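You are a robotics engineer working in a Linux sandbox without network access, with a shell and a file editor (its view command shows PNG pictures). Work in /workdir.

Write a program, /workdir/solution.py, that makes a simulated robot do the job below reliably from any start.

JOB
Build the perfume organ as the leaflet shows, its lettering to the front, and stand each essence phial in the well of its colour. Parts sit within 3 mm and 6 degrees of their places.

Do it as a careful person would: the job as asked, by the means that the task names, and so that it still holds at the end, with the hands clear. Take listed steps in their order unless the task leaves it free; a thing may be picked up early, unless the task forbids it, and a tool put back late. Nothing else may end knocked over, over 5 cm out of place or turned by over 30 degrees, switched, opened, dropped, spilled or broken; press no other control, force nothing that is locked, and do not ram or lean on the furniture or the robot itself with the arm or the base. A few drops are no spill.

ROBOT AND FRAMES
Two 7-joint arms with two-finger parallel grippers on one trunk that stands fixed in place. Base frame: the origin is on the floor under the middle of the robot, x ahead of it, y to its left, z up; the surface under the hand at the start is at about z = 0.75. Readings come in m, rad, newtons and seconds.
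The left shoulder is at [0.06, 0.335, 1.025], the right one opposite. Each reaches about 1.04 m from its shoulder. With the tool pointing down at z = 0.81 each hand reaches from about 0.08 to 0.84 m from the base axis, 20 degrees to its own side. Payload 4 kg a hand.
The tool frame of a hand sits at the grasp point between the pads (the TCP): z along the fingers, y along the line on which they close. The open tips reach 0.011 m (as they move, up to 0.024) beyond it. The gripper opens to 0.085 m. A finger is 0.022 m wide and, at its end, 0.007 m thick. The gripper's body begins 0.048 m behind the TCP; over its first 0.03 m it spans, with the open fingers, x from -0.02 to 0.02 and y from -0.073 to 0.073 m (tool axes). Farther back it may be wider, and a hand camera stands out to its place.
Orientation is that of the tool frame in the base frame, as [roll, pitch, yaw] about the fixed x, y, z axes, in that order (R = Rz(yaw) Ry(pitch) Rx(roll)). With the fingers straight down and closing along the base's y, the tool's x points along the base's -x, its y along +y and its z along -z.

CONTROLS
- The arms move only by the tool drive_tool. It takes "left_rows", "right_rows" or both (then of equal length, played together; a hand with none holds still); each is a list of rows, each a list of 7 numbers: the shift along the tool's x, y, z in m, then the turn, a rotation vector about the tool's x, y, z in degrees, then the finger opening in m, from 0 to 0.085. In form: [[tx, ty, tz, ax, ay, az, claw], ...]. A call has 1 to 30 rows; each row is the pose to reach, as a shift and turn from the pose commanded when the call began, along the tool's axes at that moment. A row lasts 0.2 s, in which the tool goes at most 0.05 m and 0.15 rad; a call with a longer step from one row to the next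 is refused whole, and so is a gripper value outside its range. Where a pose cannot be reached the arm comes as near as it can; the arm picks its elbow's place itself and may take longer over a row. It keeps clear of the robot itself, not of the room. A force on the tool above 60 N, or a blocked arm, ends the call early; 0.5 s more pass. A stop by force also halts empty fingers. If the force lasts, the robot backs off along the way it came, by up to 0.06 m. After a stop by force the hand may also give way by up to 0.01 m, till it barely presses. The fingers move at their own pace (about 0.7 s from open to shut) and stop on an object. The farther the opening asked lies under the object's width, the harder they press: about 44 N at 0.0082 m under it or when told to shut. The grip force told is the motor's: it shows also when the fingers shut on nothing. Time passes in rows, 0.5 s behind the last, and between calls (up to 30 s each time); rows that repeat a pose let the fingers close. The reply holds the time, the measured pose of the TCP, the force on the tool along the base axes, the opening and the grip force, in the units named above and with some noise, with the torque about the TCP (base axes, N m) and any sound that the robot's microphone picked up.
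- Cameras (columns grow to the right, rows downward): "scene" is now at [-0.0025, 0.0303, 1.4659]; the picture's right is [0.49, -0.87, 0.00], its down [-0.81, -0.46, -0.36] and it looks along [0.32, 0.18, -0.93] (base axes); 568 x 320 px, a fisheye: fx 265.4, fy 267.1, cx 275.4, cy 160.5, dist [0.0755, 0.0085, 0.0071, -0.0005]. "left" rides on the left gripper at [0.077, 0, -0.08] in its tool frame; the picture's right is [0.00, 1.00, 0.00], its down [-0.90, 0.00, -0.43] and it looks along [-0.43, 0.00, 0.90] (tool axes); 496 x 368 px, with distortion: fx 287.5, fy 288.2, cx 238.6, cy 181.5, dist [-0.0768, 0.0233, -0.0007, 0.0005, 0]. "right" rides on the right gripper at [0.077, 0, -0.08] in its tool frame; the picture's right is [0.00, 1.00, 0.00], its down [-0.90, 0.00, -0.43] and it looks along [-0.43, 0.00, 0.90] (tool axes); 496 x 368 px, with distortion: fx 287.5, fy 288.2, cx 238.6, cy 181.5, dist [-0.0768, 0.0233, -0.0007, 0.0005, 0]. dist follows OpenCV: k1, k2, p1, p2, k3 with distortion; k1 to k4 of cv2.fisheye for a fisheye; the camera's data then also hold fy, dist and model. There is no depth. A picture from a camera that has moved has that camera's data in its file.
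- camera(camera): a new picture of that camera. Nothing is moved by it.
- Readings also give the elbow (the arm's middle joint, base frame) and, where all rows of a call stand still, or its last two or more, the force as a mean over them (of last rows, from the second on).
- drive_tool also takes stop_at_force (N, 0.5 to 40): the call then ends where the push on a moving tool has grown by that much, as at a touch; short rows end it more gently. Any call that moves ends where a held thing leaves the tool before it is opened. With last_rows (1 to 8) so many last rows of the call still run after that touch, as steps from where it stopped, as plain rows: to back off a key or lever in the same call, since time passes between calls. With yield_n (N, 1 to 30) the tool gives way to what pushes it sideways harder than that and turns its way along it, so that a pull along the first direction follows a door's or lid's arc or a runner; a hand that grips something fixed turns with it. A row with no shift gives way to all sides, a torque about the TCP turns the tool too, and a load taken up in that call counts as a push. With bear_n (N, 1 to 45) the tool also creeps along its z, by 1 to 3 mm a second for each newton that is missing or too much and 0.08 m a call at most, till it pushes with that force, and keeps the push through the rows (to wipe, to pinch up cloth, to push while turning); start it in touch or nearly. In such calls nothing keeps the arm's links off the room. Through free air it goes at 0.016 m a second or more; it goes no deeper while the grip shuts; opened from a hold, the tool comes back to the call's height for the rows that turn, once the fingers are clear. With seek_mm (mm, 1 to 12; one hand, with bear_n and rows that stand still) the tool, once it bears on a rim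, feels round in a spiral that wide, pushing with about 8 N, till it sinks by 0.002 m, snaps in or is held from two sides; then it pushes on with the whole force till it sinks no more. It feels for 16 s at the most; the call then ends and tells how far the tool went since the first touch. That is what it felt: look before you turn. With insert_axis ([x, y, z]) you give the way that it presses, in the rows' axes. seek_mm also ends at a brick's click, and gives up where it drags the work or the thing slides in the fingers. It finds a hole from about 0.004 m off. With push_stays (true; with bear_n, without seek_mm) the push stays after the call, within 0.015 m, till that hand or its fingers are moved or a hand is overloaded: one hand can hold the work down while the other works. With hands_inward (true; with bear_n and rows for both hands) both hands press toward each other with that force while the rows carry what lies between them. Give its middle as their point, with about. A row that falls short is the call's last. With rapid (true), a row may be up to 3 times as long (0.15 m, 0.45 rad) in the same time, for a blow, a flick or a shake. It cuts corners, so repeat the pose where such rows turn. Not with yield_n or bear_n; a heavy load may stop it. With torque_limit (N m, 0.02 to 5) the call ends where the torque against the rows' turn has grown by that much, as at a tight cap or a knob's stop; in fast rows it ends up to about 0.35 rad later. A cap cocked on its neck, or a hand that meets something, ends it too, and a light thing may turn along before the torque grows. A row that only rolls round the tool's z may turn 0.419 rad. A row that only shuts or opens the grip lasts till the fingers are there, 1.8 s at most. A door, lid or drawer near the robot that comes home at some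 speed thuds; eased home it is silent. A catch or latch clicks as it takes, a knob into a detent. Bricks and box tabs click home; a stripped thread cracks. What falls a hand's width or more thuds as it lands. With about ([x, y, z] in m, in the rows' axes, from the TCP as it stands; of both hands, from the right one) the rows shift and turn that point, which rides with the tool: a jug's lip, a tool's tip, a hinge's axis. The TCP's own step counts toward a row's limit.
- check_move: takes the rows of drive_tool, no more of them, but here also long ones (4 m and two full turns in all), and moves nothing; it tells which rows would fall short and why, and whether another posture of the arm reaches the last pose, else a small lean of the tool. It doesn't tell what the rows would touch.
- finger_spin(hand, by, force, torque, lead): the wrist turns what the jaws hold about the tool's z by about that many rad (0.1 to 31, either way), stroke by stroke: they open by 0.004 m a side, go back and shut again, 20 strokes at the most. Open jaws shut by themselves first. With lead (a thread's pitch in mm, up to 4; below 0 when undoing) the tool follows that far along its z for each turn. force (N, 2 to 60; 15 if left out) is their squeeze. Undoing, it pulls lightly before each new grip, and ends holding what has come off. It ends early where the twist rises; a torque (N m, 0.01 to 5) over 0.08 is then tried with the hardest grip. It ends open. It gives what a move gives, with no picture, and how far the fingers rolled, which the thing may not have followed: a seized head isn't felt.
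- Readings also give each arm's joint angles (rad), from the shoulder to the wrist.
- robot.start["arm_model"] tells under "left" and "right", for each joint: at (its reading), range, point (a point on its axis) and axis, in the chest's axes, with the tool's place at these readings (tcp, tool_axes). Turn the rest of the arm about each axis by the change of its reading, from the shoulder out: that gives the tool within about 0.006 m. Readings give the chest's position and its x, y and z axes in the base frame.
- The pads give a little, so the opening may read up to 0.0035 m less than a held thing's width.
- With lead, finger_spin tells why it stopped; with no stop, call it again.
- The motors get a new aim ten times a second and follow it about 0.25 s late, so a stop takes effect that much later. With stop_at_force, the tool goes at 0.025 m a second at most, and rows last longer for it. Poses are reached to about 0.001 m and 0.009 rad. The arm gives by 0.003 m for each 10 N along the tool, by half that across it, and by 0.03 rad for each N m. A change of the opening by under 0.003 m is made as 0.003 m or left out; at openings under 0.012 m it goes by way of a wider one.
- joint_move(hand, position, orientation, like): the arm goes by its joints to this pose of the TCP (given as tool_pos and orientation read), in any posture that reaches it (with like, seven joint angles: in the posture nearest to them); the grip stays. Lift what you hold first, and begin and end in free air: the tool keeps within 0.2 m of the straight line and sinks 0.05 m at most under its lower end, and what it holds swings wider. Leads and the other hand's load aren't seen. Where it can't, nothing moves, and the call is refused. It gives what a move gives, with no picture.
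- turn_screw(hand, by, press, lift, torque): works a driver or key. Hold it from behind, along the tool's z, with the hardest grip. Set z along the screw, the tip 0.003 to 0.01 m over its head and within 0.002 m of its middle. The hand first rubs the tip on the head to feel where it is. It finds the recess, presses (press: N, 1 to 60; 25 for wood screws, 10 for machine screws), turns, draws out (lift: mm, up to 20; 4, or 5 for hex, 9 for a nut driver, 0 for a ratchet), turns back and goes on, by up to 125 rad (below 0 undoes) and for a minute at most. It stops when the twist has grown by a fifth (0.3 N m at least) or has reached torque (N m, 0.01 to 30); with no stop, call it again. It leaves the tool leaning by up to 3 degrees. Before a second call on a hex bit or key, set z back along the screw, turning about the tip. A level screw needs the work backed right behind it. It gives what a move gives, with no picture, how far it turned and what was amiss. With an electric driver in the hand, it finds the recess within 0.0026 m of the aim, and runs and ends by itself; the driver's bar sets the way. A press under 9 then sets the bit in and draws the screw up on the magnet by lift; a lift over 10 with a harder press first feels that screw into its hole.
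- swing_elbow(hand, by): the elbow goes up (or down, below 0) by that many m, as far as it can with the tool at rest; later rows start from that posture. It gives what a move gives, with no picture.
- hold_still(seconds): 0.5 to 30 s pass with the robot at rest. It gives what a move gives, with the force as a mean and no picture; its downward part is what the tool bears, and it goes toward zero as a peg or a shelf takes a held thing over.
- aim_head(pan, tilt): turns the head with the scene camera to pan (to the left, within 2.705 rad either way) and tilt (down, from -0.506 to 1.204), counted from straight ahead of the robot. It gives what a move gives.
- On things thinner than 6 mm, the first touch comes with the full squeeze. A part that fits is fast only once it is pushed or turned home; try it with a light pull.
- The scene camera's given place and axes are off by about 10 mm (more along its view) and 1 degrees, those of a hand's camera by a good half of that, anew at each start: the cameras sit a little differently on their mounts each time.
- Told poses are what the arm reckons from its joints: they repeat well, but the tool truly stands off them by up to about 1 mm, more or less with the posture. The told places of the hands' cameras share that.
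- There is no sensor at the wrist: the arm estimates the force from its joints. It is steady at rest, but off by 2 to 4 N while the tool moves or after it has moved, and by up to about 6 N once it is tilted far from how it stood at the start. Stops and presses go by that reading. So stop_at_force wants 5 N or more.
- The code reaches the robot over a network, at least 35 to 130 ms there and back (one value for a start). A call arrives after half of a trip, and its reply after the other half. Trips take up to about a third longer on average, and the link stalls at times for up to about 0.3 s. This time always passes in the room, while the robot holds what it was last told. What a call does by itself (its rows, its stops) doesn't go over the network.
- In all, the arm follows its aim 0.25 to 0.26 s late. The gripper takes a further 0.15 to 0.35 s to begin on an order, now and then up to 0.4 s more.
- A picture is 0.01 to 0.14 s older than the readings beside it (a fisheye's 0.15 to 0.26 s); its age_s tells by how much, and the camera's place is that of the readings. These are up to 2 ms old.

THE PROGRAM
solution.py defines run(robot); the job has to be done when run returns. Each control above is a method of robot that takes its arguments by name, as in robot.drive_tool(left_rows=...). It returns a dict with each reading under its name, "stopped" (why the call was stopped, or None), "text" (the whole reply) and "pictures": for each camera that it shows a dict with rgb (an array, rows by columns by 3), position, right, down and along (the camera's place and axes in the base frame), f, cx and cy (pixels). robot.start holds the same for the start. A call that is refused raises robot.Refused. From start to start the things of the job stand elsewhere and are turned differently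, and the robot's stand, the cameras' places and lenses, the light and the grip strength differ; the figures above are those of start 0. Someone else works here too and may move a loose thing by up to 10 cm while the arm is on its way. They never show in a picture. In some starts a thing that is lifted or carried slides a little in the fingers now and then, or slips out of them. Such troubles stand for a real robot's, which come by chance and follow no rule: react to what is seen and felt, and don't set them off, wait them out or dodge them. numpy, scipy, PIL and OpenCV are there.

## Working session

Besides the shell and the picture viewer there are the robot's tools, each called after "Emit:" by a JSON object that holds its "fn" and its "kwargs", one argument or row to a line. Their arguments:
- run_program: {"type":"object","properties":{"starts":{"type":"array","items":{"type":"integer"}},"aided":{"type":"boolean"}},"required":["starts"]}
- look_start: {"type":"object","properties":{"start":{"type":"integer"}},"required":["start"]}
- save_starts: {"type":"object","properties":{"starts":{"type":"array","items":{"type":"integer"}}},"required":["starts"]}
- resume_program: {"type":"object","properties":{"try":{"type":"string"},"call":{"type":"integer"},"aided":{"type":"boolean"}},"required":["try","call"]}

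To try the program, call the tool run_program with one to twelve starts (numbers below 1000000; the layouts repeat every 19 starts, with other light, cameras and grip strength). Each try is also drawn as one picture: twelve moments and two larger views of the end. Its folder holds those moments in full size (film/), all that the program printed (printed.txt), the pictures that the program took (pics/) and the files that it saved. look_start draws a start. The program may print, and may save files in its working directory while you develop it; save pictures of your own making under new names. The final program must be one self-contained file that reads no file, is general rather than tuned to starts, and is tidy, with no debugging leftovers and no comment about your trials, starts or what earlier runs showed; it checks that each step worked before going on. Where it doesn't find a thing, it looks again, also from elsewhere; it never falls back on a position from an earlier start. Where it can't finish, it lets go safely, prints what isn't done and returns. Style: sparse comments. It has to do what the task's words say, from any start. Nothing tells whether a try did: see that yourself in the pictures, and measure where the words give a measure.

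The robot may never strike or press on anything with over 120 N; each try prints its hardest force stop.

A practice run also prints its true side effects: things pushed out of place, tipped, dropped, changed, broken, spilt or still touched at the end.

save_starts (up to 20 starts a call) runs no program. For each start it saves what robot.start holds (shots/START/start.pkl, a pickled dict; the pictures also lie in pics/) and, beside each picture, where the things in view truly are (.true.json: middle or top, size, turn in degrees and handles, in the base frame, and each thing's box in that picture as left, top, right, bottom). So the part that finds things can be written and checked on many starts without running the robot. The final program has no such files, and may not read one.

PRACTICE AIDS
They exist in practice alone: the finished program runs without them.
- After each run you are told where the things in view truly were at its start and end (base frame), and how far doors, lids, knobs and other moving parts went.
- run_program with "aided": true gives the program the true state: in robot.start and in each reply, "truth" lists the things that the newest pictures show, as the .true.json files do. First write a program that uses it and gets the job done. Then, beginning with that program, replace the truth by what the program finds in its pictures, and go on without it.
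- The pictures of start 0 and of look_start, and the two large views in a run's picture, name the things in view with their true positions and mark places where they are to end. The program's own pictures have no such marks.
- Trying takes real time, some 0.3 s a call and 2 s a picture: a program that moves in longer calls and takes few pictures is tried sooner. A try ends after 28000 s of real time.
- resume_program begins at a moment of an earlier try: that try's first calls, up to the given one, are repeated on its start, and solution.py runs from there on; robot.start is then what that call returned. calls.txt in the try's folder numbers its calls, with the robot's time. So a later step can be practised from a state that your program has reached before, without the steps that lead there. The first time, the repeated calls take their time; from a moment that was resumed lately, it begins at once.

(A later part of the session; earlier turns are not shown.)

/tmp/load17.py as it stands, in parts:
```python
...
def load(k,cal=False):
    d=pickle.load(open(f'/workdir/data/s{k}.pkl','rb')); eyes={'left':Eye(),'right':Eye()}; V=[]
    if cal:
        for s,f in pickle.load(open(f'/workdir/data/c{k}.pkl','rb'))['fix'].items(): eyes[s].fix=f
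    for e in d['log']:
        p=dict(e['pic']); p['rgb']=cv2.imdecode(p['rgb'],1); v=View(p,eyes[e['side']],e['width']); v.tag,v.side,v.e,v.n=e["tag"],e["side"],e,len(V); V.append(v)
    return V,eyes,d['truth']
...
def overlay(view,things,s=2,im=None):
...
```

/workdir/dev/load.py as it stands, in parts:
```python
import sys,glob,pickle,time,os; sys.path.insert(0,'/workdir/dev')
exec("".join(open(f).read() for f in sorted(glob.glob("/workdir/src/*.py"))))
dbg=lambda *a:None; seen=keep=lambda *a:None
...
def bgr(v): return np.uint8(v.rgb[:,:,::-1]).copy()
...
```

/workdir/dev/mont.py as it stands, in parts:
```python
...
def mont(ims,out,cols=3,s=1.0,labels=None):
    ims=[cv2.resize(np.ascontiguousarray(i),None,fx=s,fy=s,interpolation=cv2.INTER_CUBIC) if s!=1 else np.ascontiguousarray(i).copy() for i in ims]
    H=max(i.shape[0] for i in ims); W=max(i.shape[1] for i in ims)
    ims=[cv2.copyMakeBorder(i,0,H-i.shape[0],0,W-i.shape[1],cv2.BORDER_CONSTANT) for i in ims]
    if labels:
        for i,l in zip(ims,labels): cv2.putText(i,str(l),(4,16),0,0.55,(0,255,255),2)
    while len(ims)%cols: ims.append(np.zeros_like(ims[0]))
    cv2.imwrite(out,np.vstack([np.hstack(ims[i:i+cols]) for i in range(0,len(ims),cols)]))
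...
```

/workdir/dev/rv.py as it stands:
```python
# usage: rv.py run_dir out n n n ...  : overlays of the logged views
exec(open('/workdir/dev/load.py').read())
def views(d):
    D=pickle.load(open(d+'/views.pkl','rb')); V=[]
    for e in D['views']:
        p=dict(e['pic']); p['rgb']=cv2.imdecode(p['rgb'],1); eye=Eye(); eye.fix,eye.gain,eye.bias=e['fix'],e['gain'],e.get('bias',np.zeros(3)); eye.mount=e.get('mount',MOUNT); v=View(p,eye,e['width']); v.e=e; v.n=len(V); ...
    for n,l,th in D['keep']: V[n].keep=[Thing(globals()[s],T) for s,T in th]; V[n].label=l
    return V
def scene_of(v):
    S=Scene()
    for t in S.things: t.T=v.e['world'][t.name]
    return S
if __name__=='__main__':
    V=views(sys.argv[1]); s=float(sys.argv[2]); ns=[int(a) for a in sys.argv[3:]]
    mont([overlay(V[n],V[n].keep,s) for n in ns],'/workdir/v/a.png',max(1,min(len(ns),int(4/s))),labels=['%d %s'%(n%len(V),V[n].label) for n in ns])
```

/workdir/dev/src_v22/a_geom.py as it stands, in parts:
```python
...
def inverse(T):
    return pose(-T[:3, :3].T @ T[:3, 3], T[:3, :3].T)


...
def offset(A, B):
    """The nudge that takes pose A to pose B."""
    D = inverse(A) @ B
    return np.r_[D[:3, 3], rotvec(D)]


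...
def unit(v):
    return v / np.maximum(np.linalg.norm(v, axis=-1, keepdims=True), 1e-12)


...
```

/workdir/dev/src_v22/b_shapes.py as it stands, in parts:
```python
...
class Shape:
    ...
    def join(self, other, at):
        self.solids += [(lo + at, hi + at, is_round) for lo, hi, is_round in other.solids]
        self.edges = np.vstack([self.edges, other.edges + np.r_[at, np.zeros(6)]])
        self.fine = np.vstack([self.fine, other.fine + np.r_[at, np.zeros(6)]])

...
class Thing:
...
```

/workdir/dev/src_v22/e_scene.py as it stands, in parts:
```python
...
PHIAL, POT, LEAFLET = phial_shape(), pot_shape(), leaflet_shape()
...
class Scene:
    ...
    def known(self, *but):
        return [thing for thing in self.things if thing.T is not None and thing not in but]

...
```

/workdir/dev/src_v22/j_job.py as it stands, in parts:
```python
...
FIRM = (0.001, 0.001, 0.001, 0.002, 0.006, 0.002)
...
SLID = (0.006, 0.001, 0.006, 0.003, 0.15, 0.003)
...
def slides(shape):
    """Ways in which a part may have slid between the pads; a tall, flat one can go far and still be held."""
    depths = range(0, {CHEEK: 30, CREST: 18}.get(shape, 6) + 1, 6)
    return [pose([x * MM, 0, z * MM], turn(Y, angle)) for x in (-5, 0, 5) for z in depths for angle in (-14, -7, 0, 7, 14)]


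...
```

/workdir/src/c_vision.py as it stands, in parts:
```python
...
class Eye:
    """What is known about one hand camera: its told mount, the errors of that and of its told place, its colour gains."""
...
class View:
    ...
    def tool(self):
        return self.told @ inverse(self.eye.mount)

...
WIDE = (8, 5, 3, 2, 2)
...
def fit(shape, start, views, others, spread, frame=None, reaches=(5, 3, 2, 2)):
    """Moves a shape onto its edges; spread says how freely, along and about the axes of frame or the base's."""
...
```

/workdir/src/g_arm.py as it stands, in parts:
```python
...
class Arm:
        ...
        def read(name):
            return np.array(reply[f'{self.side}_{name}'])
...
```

View /workdir/v/a.png

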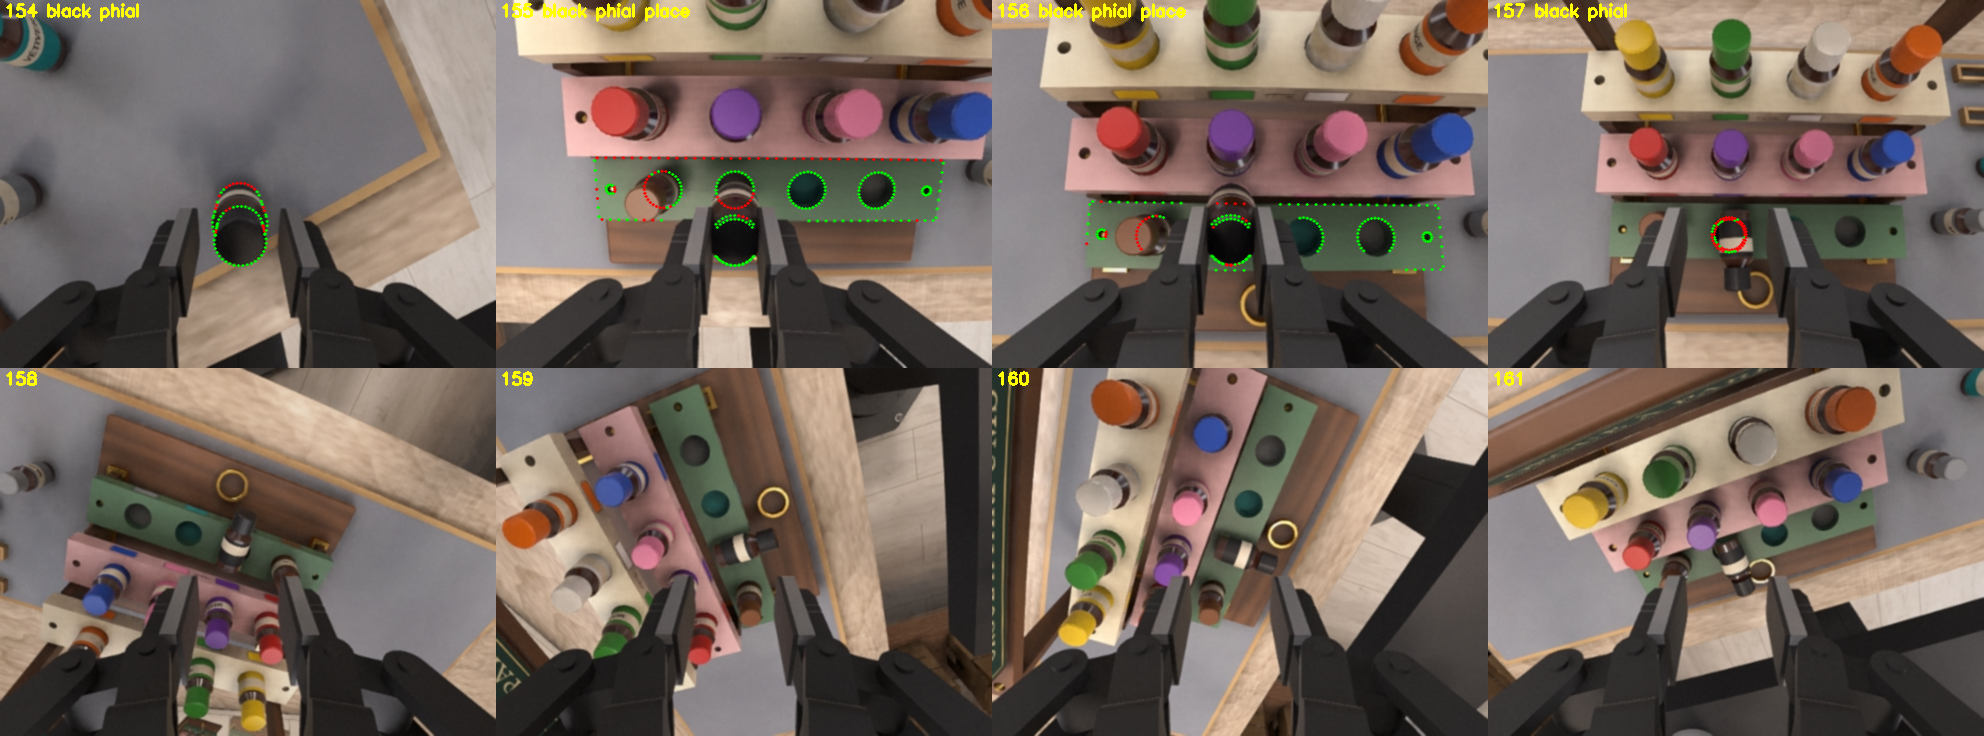

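```bash
cd /workdir && sed -n '/^def phial_shape/,/^def leaflet/p' src/b_shapes.py; sed -n '/def contour/,/^class Thing/p' src/b_shapes.py; grep -n -A22 "^black phial" runs/042_start140/log.txt | cut -c1-150 | head -70; sed -n '10,40p' dev/load.py
```

```text
def phial_shape():
    s = Shape(0, 0.52)
    s.drum(10, 42, PHIAL_TOP - 1)
    s.drum(12.5, 0.8, 36)
    for z, above in ((7.4, 0), (20.2, 1), (30.1, -1), (33.9, 0)):
        s.band(12.5, z, above)
    s.mark(ring(2.5, 8, PHIAL_TOP - 4))
    for lean in TOPPLED:
        s.lies(turn(X, lean))
    return s


def pot_shape():
    s = Shape(0, 0.6)
    s.drum(12, 0, POT_TOP)
    s.circle(0, 0, POT_TOP, 12)
    s.rod(9.5, POT_TOP, STRIPS_TOP)
    s.paint(np.vstack([ring(8, 8, 9), ring(8, 8, 18)]), AMBER)
    s.mark(s.core / MM)
    s.mark([(x, 0, z) for x in (-3, 0, 3) for z in (42, 48, 54, 60)], Y, 50)
    s.twins.append(pose(POT_TOP * MM * Z, turn(Y, 180)))
    for lean in TOPPLED:
        s.lies(turn(X, lean))
    return s


def leaflet_shape():
    def contour(self, eye):
        """Edge samples, with the outlines of the round walls as seen from eye."""
        rows = [self.edges, self.fine[norm(self.fine[:, :3] - eye) < 0.2]]
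        out = ring(1, 36) @ turn(Z, np.degrees(np.arctan2(eye[1], eye[0])) + 5).T
        for r, z, above in self.bands if norm(eye) < 0.24 else ():
            front = out[(unit(eye - r * out - z * Z) * out).sum(1) > 0.25]
            rows.append(np.c_[r * front + z * Z, np.cross(Z, front), 0 * front + above * Z])
        for axis, r, first, second in self.arrises:
            tangents = 0 * axis + np.cross(first, second)
            normals = unit(np.cross(tangents, eye - axis))
            normals *= np.sign(normals @ (first + second))[:, None]
            points = axis + r * normals
            plain = ~hidden(Thing(self, np.eye(4)), points, 2 * points - eye, -0.3 * MM)      # against the background
            rows.append(np.c_[points, tangents, 0 * axis][plain & (np.minimum(normals @ first, normals @ second) > -0.03)])
        for r, z0, z1 in self.drums:
            near = out @ eye > r
            rims = r * out + np.outer(np.where(near, z0, z1), Z)
            rows.append(np.c_[rims, np.cross(Z, out), 0 * out])
            if norm(eye[:2]) > 1.5 * r:
                spread = np.arccos(r / norm(eye[:2]))
                for a in np.arctan2(eye[1], eye[0]) + np.array([-spread, spread]):
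                    rows.append([[r * np.cos(a), r * np.sin(a), z, 0, 0, 1, 0, 0, 0]
                                 for z in np.linspace(z0 + 1.5 * MM, z1 - 1.5 * MM, 6)])
        return np.vstack(rows)


def bottom(shape, T):
    return (shape.skin @ T[2, :3]).min() + T[2, 3]


def ring(r, count, z=0.0):
    a = np.arange(count) * 2 * np.pi / count
    return np.c_[r * np.cos(a), r * np.sin(a), np.full(count, z)]


# Colours as (log red/green, log blue/green, log brightness); a tint also has its tolerances.
BASE_RGB = np.array([118, 88, 72])
DARK_WOOD = (0.27, -0.19, 4.2), (0.1, 0.12, 0.35)
PLATE, CREST_BACK, PAPER = (-0.04, -0.15, 4.2), (0.22, -0.12, 4.35), (0.04, -0.06, 5.37)
AMBER = (0.33, -0.72, 4.55), (0.13, 0.25, 0.4)
COLOURS = {'yellow': (0.17, -1.1, 4.98), 'green': (-0.53, -0.6, 4.69), 'white': (0.03, -0.02, 5.45),
           'orange': (0.65, -0.62, 4.92), 'red': (0.97, -0.07, 4.61), 'purple': (0.42, 0.67, 4.72),
           'pink': (0.5, 0.2, 5.24), 'blue': (-0.26, 0.61, 4.74), 'brown': (0.33, -0.23, 4.48),
           'black': (0.03, 0.01, 4.36), 'teal': (-0.86, 0.01, 4.73), 'grey': (0.0, 0.03, 5.04),
           'green tier': (-0.25, -0.19, 4.81), 'pink tier': (0.2, 0.03, 5.35), 'cream tier': (0.04, -0.1, 5.45)}
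ROWS = {'green tier': ('brown', 'black', 'teal', 'grey'), 'pink tier': ('red', 'purple', 'pink', 'blue'),
        'cream tier': ('yellow', 'green', 'white', 'orange')}       # from the lowest step up, left to right

SPAN = 112                      # half the distance between the cheeks
BOARD, CHANNEL_TOP, CHANNEL_Y, RING_Y, RING_TOP = 14, 23, 21, -87, 21.8
STEPS = [(-81, -33, 20), (-33, 15, 52), (15, 63, 84), (63, 81, 160)]     # front, back, height
PIN = 12
WELLS, WELL_FLOOR, TIER_TOP = (-75, -25, 25, 75), 4.3, 16.6
CREST_BAR, CREST_TOP = 9.8, 46
PHIAL_TOP, POT_TOP, STRIPS_TOP = 58, 29.5, 65
TOPPLED = (90, 22, 45, 68, 115)         # the leans at which a round part that has fallen is looked for


def base_shape():
    s = Shape(360, 0.7)
    s.box(-134, 134, -109, 109, 0, BOARD)
    for x in (-SPAN, SPAN):
        for side in (-1, 1):
            s.box(x + side * 7.5 - 2, x + side * 7.5 + 2, CHANNEL_Y - 85.5, CHANNEL_Y + 85.5, BOARD, CHANNEL_TOP)
        s.outline(x - 9.5, x + 9.5, CHANNEL_Y - 85.5, CHANNEL_Y + 85.5, CHANNEL_TOP, 1, 6)
        s.outline(x - 5.5, x + 5.5, CHANNEL_Y - 81.5, CHANNEL_Y + 81.5, CHANNEL_TOP, -1, 6)
    s.box(-15.5, 15.5, RING_Y - 15.5, RING_Y + 15.5, BOARD, RING_TOP)
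    s.circle(0, RING_Y, RING_TOP, 15.8, 1)
    s.circle(0, RING_Y, RING_TOP, 12.65, -1)
    return s


def cheek_shape(sides=(-5, 5)):
    s = Shape(360, 0.52)
    below = 9
    for front, back, top in STEPS:
        s.box(-5, 5, front, back, 0, top)
        s.pin((front + back) / 2, top)
        for x in sides:
            s.line((x, front, top), (x, back, top), step=3)
            s.line((x, front, below), (x, front, top))
        s.line((-5, front, top), (5, front, top), step=4 if sides else 1)
        s.line((-5, front, below), (5, front, below))
        below = top
    s.line((-5, 81, below), (5, 81, below))
    for x in sides:
        s.line((x, 81, 9), (x, 81, below), step=8)
    s.paint([(0, y, z) for z in (15, 45, 75, 114, 150) for front, back, top in STEPS if z < top
             for y in range(front + 6, back, 10)], DARK_WOOD)
    s.mark(s.core / MM)
    for side in (-90, 90):
        s.lies(turn(Y, side))
    return s


def tier_shape():
    s = Shape(180, 0.65)
    s.box(-122, 122, -22, 22, 0, TIER_TOP)
    s.outline(-122, 122, -22, 22, TIER_TOP, 0, 6)
    s.mark([(x, y, TIER_TOP - 1) for x in (-98, -50, 0, 50, 98) for y in (-12, 0, 12)])
    for x in WELLS:
        s.circle(x, 0, TIER_TOP, 13)
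        s.mark(ring(3, 8, 9) + x * X, Z, 32)
    for x in (-SPAN, SPAN):
        s.circle(x, 0, TIER_TOP, 3.2, -1, 12)
    return s


def crest_shape():
    s = Shape(180, 0.55)
    s.box(-122, 122, -9, 9, 0, CREST_BAR)
    s.box(-89, 89, -5, 5, CREST_BAR, CREST_TOP - 1)
    s.outline(-122, 122, -9, 9, CREST_BAR)
    for side in (-1, 1):
        s.circle(SPAN * side, 0, CREST_BAR, 3.65, 0, 24)
        s.line((-122, 9 * side, 0), (122, 9 * side, 0), step=8)
        s.arris((-87, 6 * side, CREST_TOP), (87, 6 * side, CREST_TOP), 3.5, side * Y, Z)
        s.arris((90 * side, -6, CREST_TOP), (90 * side, 6, CREST_TOP), 3.5, side * X, Z)
        for end in (-1, 1):
            s.line((122 * end, 9 * side, 0), (122 * end, 9 * side, CREST_BAR))
            s.arris((90 * end, 6 * side, CREST_BAR), (90 * end, 6 * side, CREST_TOP), 3.5, side * Y, end * X)
        s.mark([(x, 6 * side, z) for x in range(-72, 73, 12) for z in (21, 26, 31)], side * Y, 76)
    s.paint([(x, 0, 9) for x in (-104, -96, 96, 104)] + [(x, 0, 45) for x in range(-80, 81, 16)], DARK_WOOD)
    s.lies(turn(X, 94.6))
    return s


def phial_shape():
    s = Shape(0, 0.52)
    s.drum(10, 42, PHIAL_TOP - 1)
    s.drum(12.5, 0.8, 36)
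    for z, above in ((7.4, 0), (20.2, 1), (30.1, -1), (33.9, 0)):
        s.band(12.5, z, above)
    s.mark(ring(2.5, 8, PHIAL_TOP - 4))
    for lean in TOPPLED:
        s.lies(turn(X, lean))
    return s


def pot_shape():
    s = Shape(0, 0.6)
    s.drum(12, 0, POT_TOP)
    s.circle(0, 0, POT_TOP, 12)
    s.rod(9.5, POT_TOP, STRIPS_TOP)
    s.paint(np.vstack([ring(8, 8, 9), ring(8, 8, 18)]), AMBER)
    s.mark(s.core / MM)
    s.mark([(x, 0, z) for x in (-3, 0, 3) for z in (42, 48, 54, 60)], Y, 50)
    s.twins.append(pose(POT_TOP * MM * Z, turn(Y, 180)))
    for lean in TOPPLED:
        s.lies(turn(X, lean))
    return s


def leaflet_shape():
    s = Shape(360, 0.55)
    s.box(-225, 225, 0, 305, -6, 0)
    s.outline(-210, 210, 0, 300, 0, 0, 12)
    for y in (95, 184, 270):
        s.line((-200, y, 0), (200, y, 0), step=12)
    s.outline(109, 193, 13, 81, 0, -1, 3)
    s.paint([(x, y, 0) for x in range(115, 190, 8) for y in (18, 24, 77)], DARK_WOOD)
    s.mark(s.core / MM)
    s.rests = [pose(R=turn(X, 60))]
    return s


def tip_reach(width):
    """How far the finger tips stand beyond the TCP at this opening."""
    return 0.024 - 0.057 + np.sqrt(0.057 ** 2 - (width / 2 - 0.0055) ** 2)


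def hand_shape(width, with_camera=True):
    return opened_hand(int(np.clip(round(width / MM), 0, 85)), with_camera)


@functools.lru_cache(maxsize=None)
def opened_hand(width, with_camera):
    s = Shape(360, 0)
    a, tip = width / 2, tip_reach(width * MM) / MM
    knuckle = 64 + 0.26 * a
    for side in (-1, 1):
        for x, y0, y1, z0, z1 in [(11, a, a + 7, tip - 8, tip), (11, a, a + 13, tip - 40, tip - 7),
                                  (15, a, a + 34, tip - 55, tip - 40),
                                  (19, 0.5 * a, (a + 40 + knuckle) / 2, tip - 70, tip - 55),
                                  (19, 0.3 * a, knuckle, -96, tip - 70)]:
            s.box(-x, x, *sorted((side * y0, side * y1)), z0, z1)
        s.line((9, side * a, tip), (-9, side * a, tip), -side * Y, 1)
        s.line((-11, side * a, tip - 3), (-11, side * a, tip - 24), -side * Y, 1)
    s.box(-20, 20, -42, 42, -100, -48)
    s.box(-40, 40, -40, 40, -260, -98)
    s.box(-50, 50, -50, 50, -350, -260)
    s.box(-56, -30, -18, 18, -122, -80)
    if with_camera:
        s.box(38, 100, -18, 18, -125, -78)
        s.box(38, 82, -48, 48, -168, -135)
    return s


class Thing:
265:black phial right 2.2 call 391
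266-   refit | 0.71 0.62 66 [ 0.2  0.2 -0.4  0.  -1.6 -0. ] | 0.85 0.85 60 [  3.    0.2   1.3   1.6 -67.6  -0. ]
267-  confirm black phial [125] 0.71 0.62 66 hue 0.4 [-0.1 -0.2 -0.4 -0.7  1.5 -0. ]
268-    nb teal phial 125 0.75 64
269-    nb grey phial 125 0.67 84
270-   refit | 0.70 0.48 82 [ 0.3  0.  -0.7  0.4 -1.9  0. ] | 0.85 0.83 60 [  3.8   0.    1.1   0.1 -82.5  -0. ]
271-  confirm black phial [126] 0.70 0.48 82 hue 2.0 [-0.3 -0.2 -0.7 -1.1  1.5  0. ]
272-   refit | 0.70 0.55 90 [ 0.  -0.2 -0.4 -0.6 -0.8 -0.2] | 0.78 0.71 72 [   3.7   -0.1    2.9    0.2 -102.3    0. ]
273-  confirm black phial [127] 0.70 0.55 90 hue 2.8 [-0.1  0.2 -0.4  0.2  1.  -0.2]
274- grip 19.7 [ 0.4 -1.5  1.7]
275-   refit | 0.58 0.51 43 [ 0.8  0.  -0.3  0.  -3.8 -0. ] | 0.89 0.63 45 [  27.9   -0.3  -14.    -0.2 -349.7   -0. ]
276- SLID 128 0.89 0.63 45 [  -8.9   -0.3   15.1    0.1 -349.7    0.1]
277- seat 0.88 157 [-0.2  0.  -0.3 -0.1  0.   0.3]
278-   refit | 0.74 0.53 44 [-0.1  0.  -0.5 -0.   0.5 -0. ] | 0.80 0.48 47 [ 0.4 -0.1 -3.1 -0.1 -8.7 -0. ]
279- hand 129 0.74 0.53 44 [-0.2  0.   0.5  0.   0.5  0. ]
280- seat 0.91 129 [ 0.1 -0.2 -0.  -0.1  0.  -0.8]
281- BLOCKED [ 0.8 -0.5 17.2 -2.9 -0.5  1.6] [-2.2 -2.7  1.6] stopped in row 5 (
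282- SEEK [ -1.2   0.2  17.5  -7.   -2.4 -21.5] [-3.5 -1.   4.9] None
283-   refit | 0.66 0.60 45 [ 0.2  0.  -0.3 -0.  -0.3 -0. ] | 0.82 0.51 47 [ 0.6 -0.1 -3.1 -0.1 -5.9 -0. ]
284- hand 130 0.66 0.60 45 [-0.3  0.   0.2  0.  -0.3  0. ]
285- seat 0.88 116 [ 1.   0.5 -0.  -0.   0.  -2.1]
286- hand 131 0.83 0.51 45 [-0.2  0.   0.3  0.  -0.1  0. ]
287- seat 0.89 120 [-0.  -0.  -0.1 -0.1  0.  -0.4]
--
330:black phial right 2.3 call 475
331-  confirm black phial [150] 0.77 0.77 84 hue 0.3 [-0.1  0.1 -0.6 -0.8  1.4 -0. ]
332-    nb teal phial 150 0.90 84
333-  confirm black phial [151] 0.81 0.74 122 hue 0.7 [-0.6 -0.3 -0.5 -0.2  0.6 -0. ]
334-  confirm black phial [152] 0.87 0.84 124 hue 0.3 [-0.1 -0.1 -0.1  0.2  0.1 -0. ]
335- grip 19.7 [-0.2 -1.5  0.7]
336- hand 153 0.86 0.58 88 [-0.   0.1 -0.2  0.1  0.6  0. ]
337- seat 0.93 189 [ 0.3 -0.1 -0.   0.1 -0.   1.1]
338- hand 154 0.93 0.90 88 [ 0.  -0.  -0.   0.1  0.1  0. ]
339- seat 0.91 163 [ 0.2  0.  -0.   0.1 -0.  -0.5]
340- in [-0.3 -0.4 -0.9 -2.6  2.  -0.3] [-0.7 -2.9  2.6] None
341-   refit | 0.73 0.63 64 [-1.  -0.4 -0.5 -0.1 -0.4  0. ] | 0.67 0.61 86 [ -0.2  -2.1  -1.7 -49.6   1.3  -0.2]
342-  confirm black phial [155] 0.73 0.63 64 hue 0.1 [-1.  -0.4 -0.5 -0.1 -0.4  0. ]
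343-teal phial right 1.9 call 496
344-  confirm teal phial [156] 0.92 0.89 84 hue 1.3 [-0.1 -0.  -0.3 -1.1  0.9  0.2]
345-    nb grey phial 156 0.83 84
346-  confirm teal phial [157] 0.85 0.82 122 hue 0.7 [-0.3 -0.6 -0.3 -0.9  0.7  0.1]
347-  confirm teal phial [158] 0.93 0.88 124 hue 0.8 [ 0.1 -0.1 -0.2 -0.2  0.8 -0. ]
348- grip 19.7 [-1.2 -2.8 -0.1]
349- hand 159 0.86 0.56 85 [ 0.   0.3 -0.4 -0.5  1.2  0. ]
350- seat 0.92 150 [-0.2 -0.3 -0.2 -0.  -0.  -0.3]
351- hand 160 0.90 0.73 85 [ 0.1 -0.  -0.1 -0.3  0.7  0. ]
352- seat 0.90 130 [-0.   0.5 -0.1  0.  -0.   0.5]
        for s,f in pickle.load(open(f'/workdir/data/c{k}.pkl','rb'))['fix'].items(): eyes[s].fix=f
    for e in d['log']:
        p=dict(e['pic']); p['rgb']=cv2.imdecode(p['rgb'],1); v=View(p,eyes[e['side']],e['width']); v.tag,v.side,v.e,v.n=e["tag"],e["side"],e,len(V); V.append(v)
    return V,eyes,d['truth']
def bgr(v): return np.uint8(v.rgb[:,:,::-1]).copy()
def overlay(view,things,s=2,im=None):
    im=cv2.resize(bgr(view),None,fx=s,fy=s,interpolation=cv2.INTER_CUBIC) if im is None else im
    for thing in things:
        if thing.T is None: continue
        m=Matches(view,thing,[t for t in things if t is not thing],2)
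        if not len(m.points): continue
        uv=view.project(apply(thing.T,m.points)); e=m.linearise(thing.T)[0]
        for a,w,r in zip(uv,m.weight,e): cv2.circle(im,tuple(int(x) for x in (a+.5)*s*16-8),14,(0,255,0) if w>.5 and abs(r)<.9 else (0,0,255),-1,cv2.LINE_AA,4)
    return im
WOOD_=np.array([118,88,72.])
def loadn(k):
    V,eyes,tr=load(k,True); c=pickle.load(open(f'/workdir/data/c{k}.pkl','rb'))
    P=np.array([[x,y,14] for x in range(-90,91,10) for y in range(-60,101,10)])*MM
    for s in ('right','left'):
        cs=np.array([c_ for c_ in (v.colour(apply(c['base'][s],P)) for v in V if v.side==s) if c_ is not None]); eyes[s].gain=WOOD_/np.median(cs,0)
    return V,eyes,tr,c
def world(k):
    S=Scene(); w=pickle.load(open(f'/workdir/data/w{k}.pkl','rb'))
    for p in S.things: p.T=w[p.name]
    return S
```

```bash
cd /workdir && cat > dev/t_b1.py <<'E'
exec(open('/workdir/dev/rv.py').read().split("if __name__")[0])
ims=[]
for d,n in (('042_start138',155),('042_start140',128)):
    V=views('/workdir/runs/'+d); v=V[n]; S=scene_of(v); part=[p for p in S.parts if p.name==v.e['held']][0]
    T=v.tool@v.e['grip']; print(inverse(T)@v.tool)
    kept=fit(PHIAL,T,[v],S.known(part),FIRM,v.tool,WIDE)
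    other=max((fit(PHIAL,v.tool@s@v.e['grip'],[v],S.known(part),SLID,v.tool,WIDE) for s in slides(PHIAL)),key=merit)
    crop=lambda im:im[170*5:290*5,190*5:290*5]
    raw=cv2.resize(bgr(v),None,fx=5,fy=5,interpolation=cv2.INTER_CUBIC)
    g=np.uint8(255*(raw/255.)**0.5)
    ims+=[crop(g),crop(overlay(v,[Thing(PHIAL,kept.T)],5,g.copy())),crop(overlay(v,[Thing(PHIAL,other.T)],5,g.copy()))]
mont(ims,'/workdir/v/a.png',3)
E
python3 dev/t_b1.py
```

```text
[[-0.97  0.   -0.26  0.  ]
 [-0.    1.   -0.    0.  ]
 [ 0.26  0.   -0.97  0.07]
 [ 0.    0.    0.    1.  ]]
[[-0.96 -0.   -0.26  0.  ]
 [ 0.    1.    0.    0.  ]
 [ 0.26 -0.   -0.96  0.07]
 [ 0.    0.    0.    1.  ]]
```

View /workdir/v/a.png

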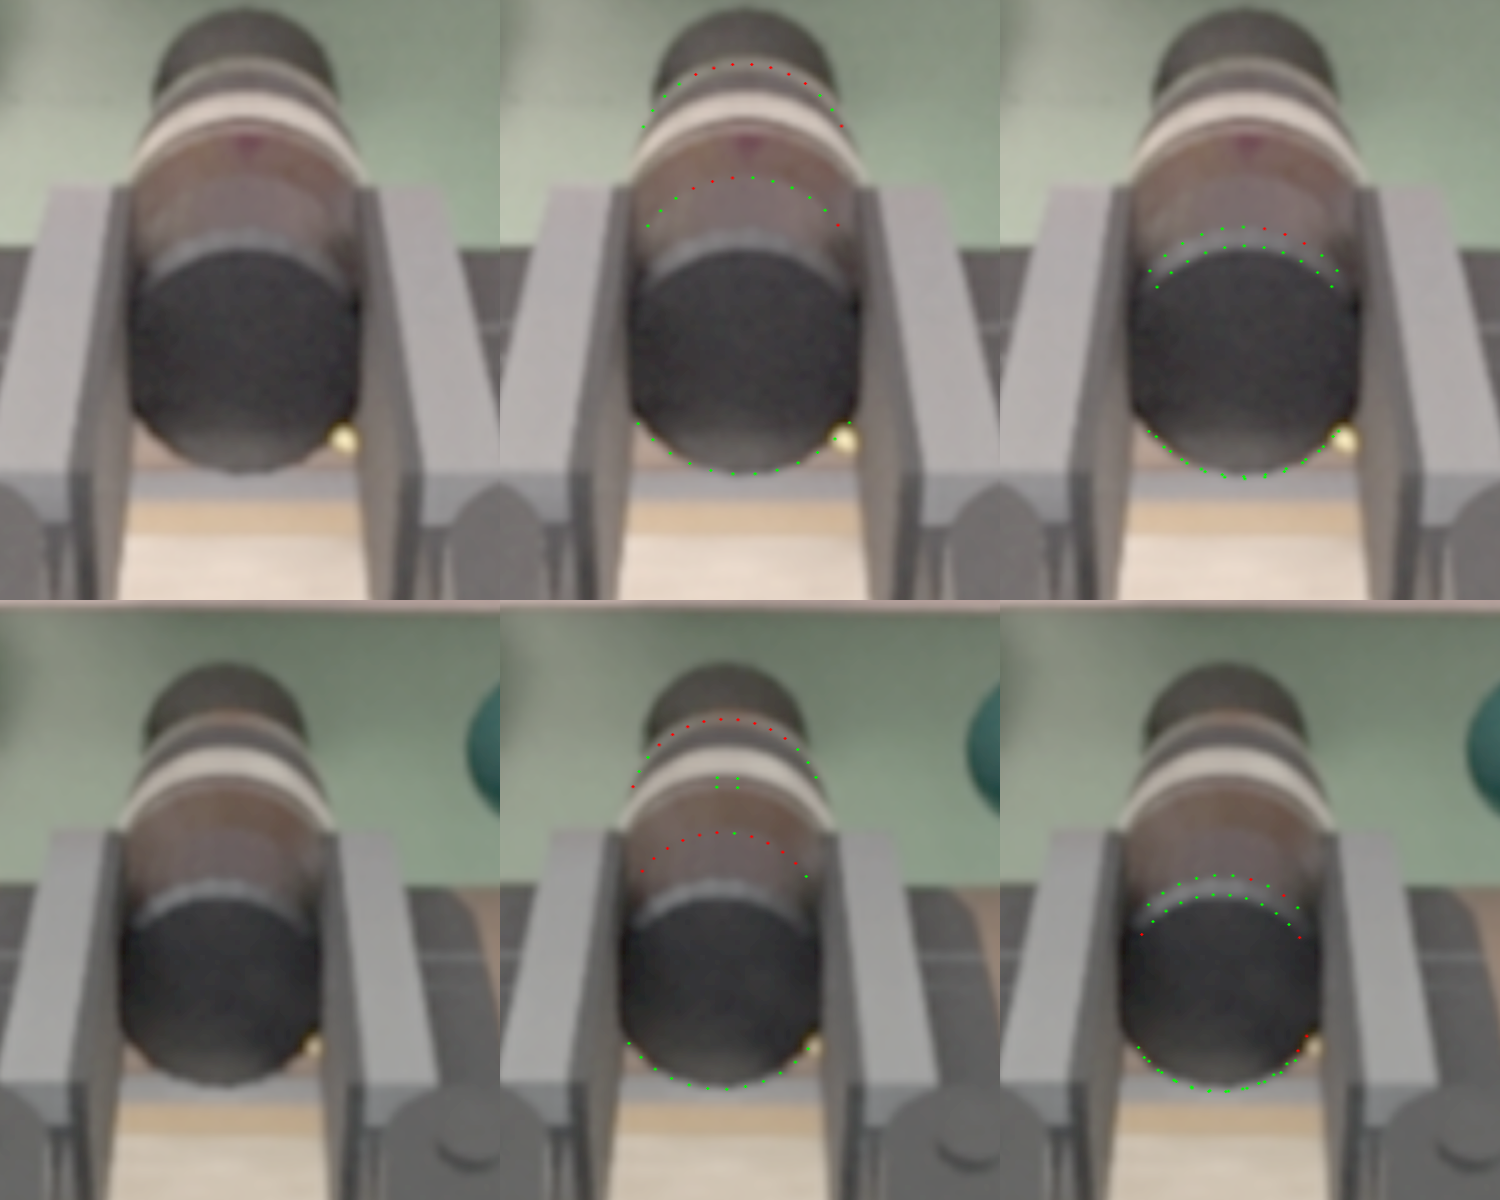

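```bash
cd /workdir && ls -d runs/0[34]*_* | wc -l; for d in runs/03[3-9]_* runs/04*_*; do [ -f $d/log.txt ] && awk -v d=$(basename $d) '/ call [0-9]+$/ {cur=$1" "$2} /SLID/ && cur ~ /phial|pot/ {print d, cur, $0}' $d/log.txt; done | cut -c1-120
```

```text
61
034_start62 grey phial  SLID 212 0.74 0.38 106 [ -4.8  -0.4   6.6   0.6 136.6  -0.6]
034_start62 orange phial  SLID 226 0.81 0.75 124 [  0.3  -0.1  -0.8  -0.1 -27.4   0.5]
034_start62 strip pot  SLID 281 0.90 0.84 30 [  9.2   0.1  -7.8  -0.2 141.9  -0. ]
034_start62 strip pot  SLID 282 0.89 0.85 19 [   0.4   -0.    -0.7   -0.  -339.5   -0. ]
035_start72 strip pot  SLID 142 0.95 0.93 16 [ 3.2  0.  -2.8 -0.1  6.4 -0. ]
035_start74 white phial  SLID 79 0.74 0.68 86 [-0.2  0.1 -1.1 -0.3 34.7 -0. ]
035_start75 strip pot  SLID 399 0.27 0.23 22 [-0.6 -3.6  0.2  0.3 -1.2  0. ]
036_start99 green phial  SLID 91 0.89 0.65 86 [ 0.6 -0.1  1.9  0.2 -0.   0. ]
036_start99 green phial  SLID 92 0.94 0.76 86 [-1.7  0.   2.3  0.7 12.1  0. ]
038_start102 grey phial  SLID 148 0.72 0.77 85 [ 1.8  0.   1.5  0.  -3.2  0. ]
038_start103 green phial  SLID 87 0.96 0.91 103 [  2.6  -0.    6.9   0.1 -13.1  -0. ]
038_start104 blue phial  SLID 137 0.92 0.72 84 [ 0.5  0.   1.9  0.1 -2.7 -0. ]
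039_start110 green phial  SLID 79 0.91 0.78 96 [ 1.7  0.1  2.2 -0.1  0.2  0. ]
039_start111 orange phial  SLID 129 0.74 0.56 86 [ 2.7 -0.1  2.2 -0.  -3.7 -0. ]
039_start111 orange phial  SLID 130 0.90 0.77 73 [-3.1 -0.1  6.8  0.5  3.2  0. ]
039_start111 red phial  SLID 135 0.86 0.75 83 [ 0.7  0.1  1.9 -0.  -1.6 -0. ]
039_start113 blue phial  SLID 122 0.82 0.62 80 [-2.6 -0.   1.  -0.1 94.9 -0. ]
039_start115 teal phial  SLID 137 0.72 0.49 91 [  0.8   0.6  12.4  -1.1 -41.    0. ]
039_start116 grey phial  SLID 148 0.74 0.67 82 [  0.4   0.3  11.1  -0.7 -26.4   0. ]
039_start118 green phial  SLID 103 0.65 0.55 84 [ 1.6 -0.4  1.6  0.2 -1.3  0. ]
039_start118 green phial  SLID 104 0.87 0.73 65 [-2.5  0.3  5.1  0.3  4.9 -0. ]
040_start122 pink phial  SLID 110 0.94 0.83 36 [   3.3    0.1   -0.6   -0.3 -115.8   -0.1]
042_start134 red phial  SLID 98 0.91 0.75 88 [ 0.2 -0.5 13.   1.2 -8.  -0. ]
042_start135 green phial  SLID 249 0.88 0.79 97 [ 2.2  0.1  2.5 -0.  -1.8  0. ]
042_start135 pink phial  SLID 316 0.92 0.90 86 [ 2.1  0.4  0.4 -0.2  9.1 -0. ]
042_start135 blue phial  SLID 335 0.94 0.82 38 [  0.1  -0.2   0.5   1.  -29.7   0.4]
042_start135 grey phial  SLID 389 0.90 0.76 86 [ 2.4  0.3  2.6 -0.1 -3.1 -0. ]
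042_start135 strip pot  SLID 395 0.91 0.85 26 [ 2.7  0.3  3.3 -0.1  8.1 -0. ]
042_start137 black phial  SLID 143 0.77 0.62 86 [ 1.3 -0.   2.4  0.2 -2.7  0. ]
042_start138 black phial  SLID 155 0.94 0.93 44 [  -6.2    0.1   12.2   -0.1 -330.3   -0. ]
042_start140 black phial  SLID 128 0.89 0.63 45 [  -8.9   -0.3   15.1    0.1 -349.7    0.1]
```

```bash
cd /workdir && cat > dev/t_b2.py <<'E'
exec(open('/workdir/dev/rv.py').read().split("if __name__")[0])
out=[]
for d in sorted(glob.glob('/workdir/runs/03[89]_*')+glob.glob('/workdir/runs/04[02]_*')):
    if d.endswith('135') or not os.path.exists(d+'/views.pkl'): continue
    D=pickle.load(open(d+'/views.pkl','rb'))['views']
    for n,e in enumerate(D):
        if e['held'] and ('phial' in e['held']) and n and D[n-1]['held']!=e['held']:
            out.append((os.path.basename(d),n,e))
pickle.dump(out,open('/workdir/data/heldphials.pkl','wb')); print(len(out))
import collections
print(collections.Counter(int(round(np.degrees(np.arctan2(e['grip'][0,2],-e['grip'][2,2]))/5)*5) for _,_,e in out))
E
python3 dev/t_b2.py
cat > dev/t_b3.py <<'E'
src="".join(open(f).read() for f in sorted(__import__('glob').glob("/workdir/src/*.py")))
import sys
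exec(open('/workdir/dev/rv.py').read().split("if __name__")[0])
var=sys.argv[1]
if var!='0':
    exec(src.replace("(unit(eye - r * out - z * Z) * out).sum(1) > 0.25","(unit(eye - r * out - z * Z) * out).sum(1) > "+var))
res=[]
for d,n,e in pickle.load(open('/workdir/data/heldphials.pkl','rb')):
    tilt=int(round(np.degrees(np.arctan2(e['grip'][0,2],-e['grip'][2,2]))/5)*5)
    if tilt!=int(sys.argv[2]): continue
    p=dict(e['pic']); p['rgb']=cv2.imdecode(p['rgb'],1); eye=Eye(); eye.fix,eye.gain,eye.bias=e['fix'],e['gain'],e['bias']; v=View(p,eye,e['width']); v.e=e
    S=scene_of(v); part=[p for p in S.parts if p.name==e['held']][0]; T=v.tool@e['grip']
    kept=fit(PHIAL,T,[v],S.known(part),FIRM,v.tool,WIDE); line='%s %3d %-12s kept %.2f %.2f %3d %s'%(d[-3:],n,e['held'],kept.support,kept.weakest,kept.count,(offset(v.tool,kept.T@inverse(e['grip']))*1000)[[0,2,4]].round(1))
    res.append(kept.support)
    if not(kept.support>.75 and kept.weakest>.45):
        o=max((fit(PHIAL,v.tool@s@e['grip'],[v],S.known(part),SLID,v.tool,WIDE) for s in slides(PHIAL)),key=merit)
        print(line,'| %.2f %.2f %3d'%(o.support,o.weakest,o.count),(offset(v.tool,o.T@inverse(e['grip']))*1000)[[0,2,4]].round(1))
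print(var,len(res),np.percentile(res,[0,10,50,90]))
E
```

```text
470
Counter({0: 315, 15: 75, -15: 68, -90: 4, 30: 4, 90: 2, -30: 1, -40: 1})
```

```bash
cd /workdir && (python3 dev/t_b3.py 0 15 > /tmp/a0 &  python3 dev/t_b3.py 0 -15 > /tmp/b0; wait); cat /tmp/a0 /tmp/b0
```

```text
103 117 pink phial   kept 0.71 0.69  62 [-0.1 -0.2 -0.6] | 0.74 0.72  65 [-0.6  0.3  2.9]
103 129 brown phial  kept 0.74 0.59  64 [-0.  -0.2  0.7] | 0.76 0.67  66 [-0.3 -0.   4.1]
103 135 black phial  kept 0.69 0.60  62 [ 0.  -0.2  1.2] | 0.72 0.62  64 [-0.4  0.   5.1]
113 122 blue phial   kept 0.55 0.45  66 [ 0.9 -0.9  8.7] | 0.82 0.62  80 [-2.6  1.  94.9]
119 109 pink phial   kept 0.68 0.61  46 [-0.2  0.3 -0.1] | 0.75 0.64  52 [-1.5  2.   7.5]
121 141 black phial  kept 0.67 0.66  51 [ 0.1 -0.4  2.7] | 0.70 0.70  54 [-0.5  0.  10.3]
122 110 pink phial   kept 0.62 0.55  50 [-0.1  0.6 -1.9] | 0.94 0.83  36 [   3.3   -0.6 -115.8]
129 117 pink phial   kept 0.74 0.67  62 [-0.2 -0.  -0.6] | 0.69 0.65  66 [-1.9  2.3  5.9]
132 128 black phial  kept 0.64 0.46  45 [ 0.5 -0.5  4.1] | 0.79 0.71  37 [  4.4  -3.1 -98.9]
138 137 pink phial   kept 0.73 0.68  47 [-0.4 -0.  -0.1] | 0.87 0.84  51 [-2.1  2.2  9.4]
138 155 black phial  kept 0.68 0.58  38 [ 0.2  0.1 -1.5] | 0.94 0.93  44 [  -6.2   12.2 -330.3]
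140 128 black phial  kept 0.58 0.51  43 [-0.6  0.1 -3.8] | 0.89 0.63  45 [  -8.9   15.1 -349.7]
0 75 [0.55 0.7  0.83 0.9 ]
103  87 green phial  kept 0.33 0.24  95 [0.5 0.3 0.6] | 0.96 0.91 103 [  2.6   6.9 -13.1]
108  95 white phial  kept 0.72 0.67  98 [-0.  -0.3 -3.6] | 0.72 0.67  98 [  0.7  -1.1 -16. ]
109  85 white phial  kept 0.72 0.63  98 [ 0.4 -0.7 -2.5] | 0.72 0.63  98 [  1.1  -1.3 -12.8]
110  85 white phial  kept 0.53 0.46  94 [ 0.3  1.1 -6.9] | 0.68 0.61  94 [  1.7   0.3 -35.8]
127  85 white phial  kept 0.72 0.69  98 [ 0.3 -0.2 -3.2] | 0.72 0.69  98 [  1.   -0.7 -16.2]
128  85 white phial  kept 0.70 0.67  98 [ 0.3  0.1 -3.7] | 0.72 0.69  98 [  1.   -0.5 -16.3]
129  93 white phial  kept 0.70 0.68  97 [-0.1 -0.4 -3.1] | 0.71 0.68  97 [  0.7  -1.1 -16. ]
0 68 [0.33 0.77 0.94 0.96]
```

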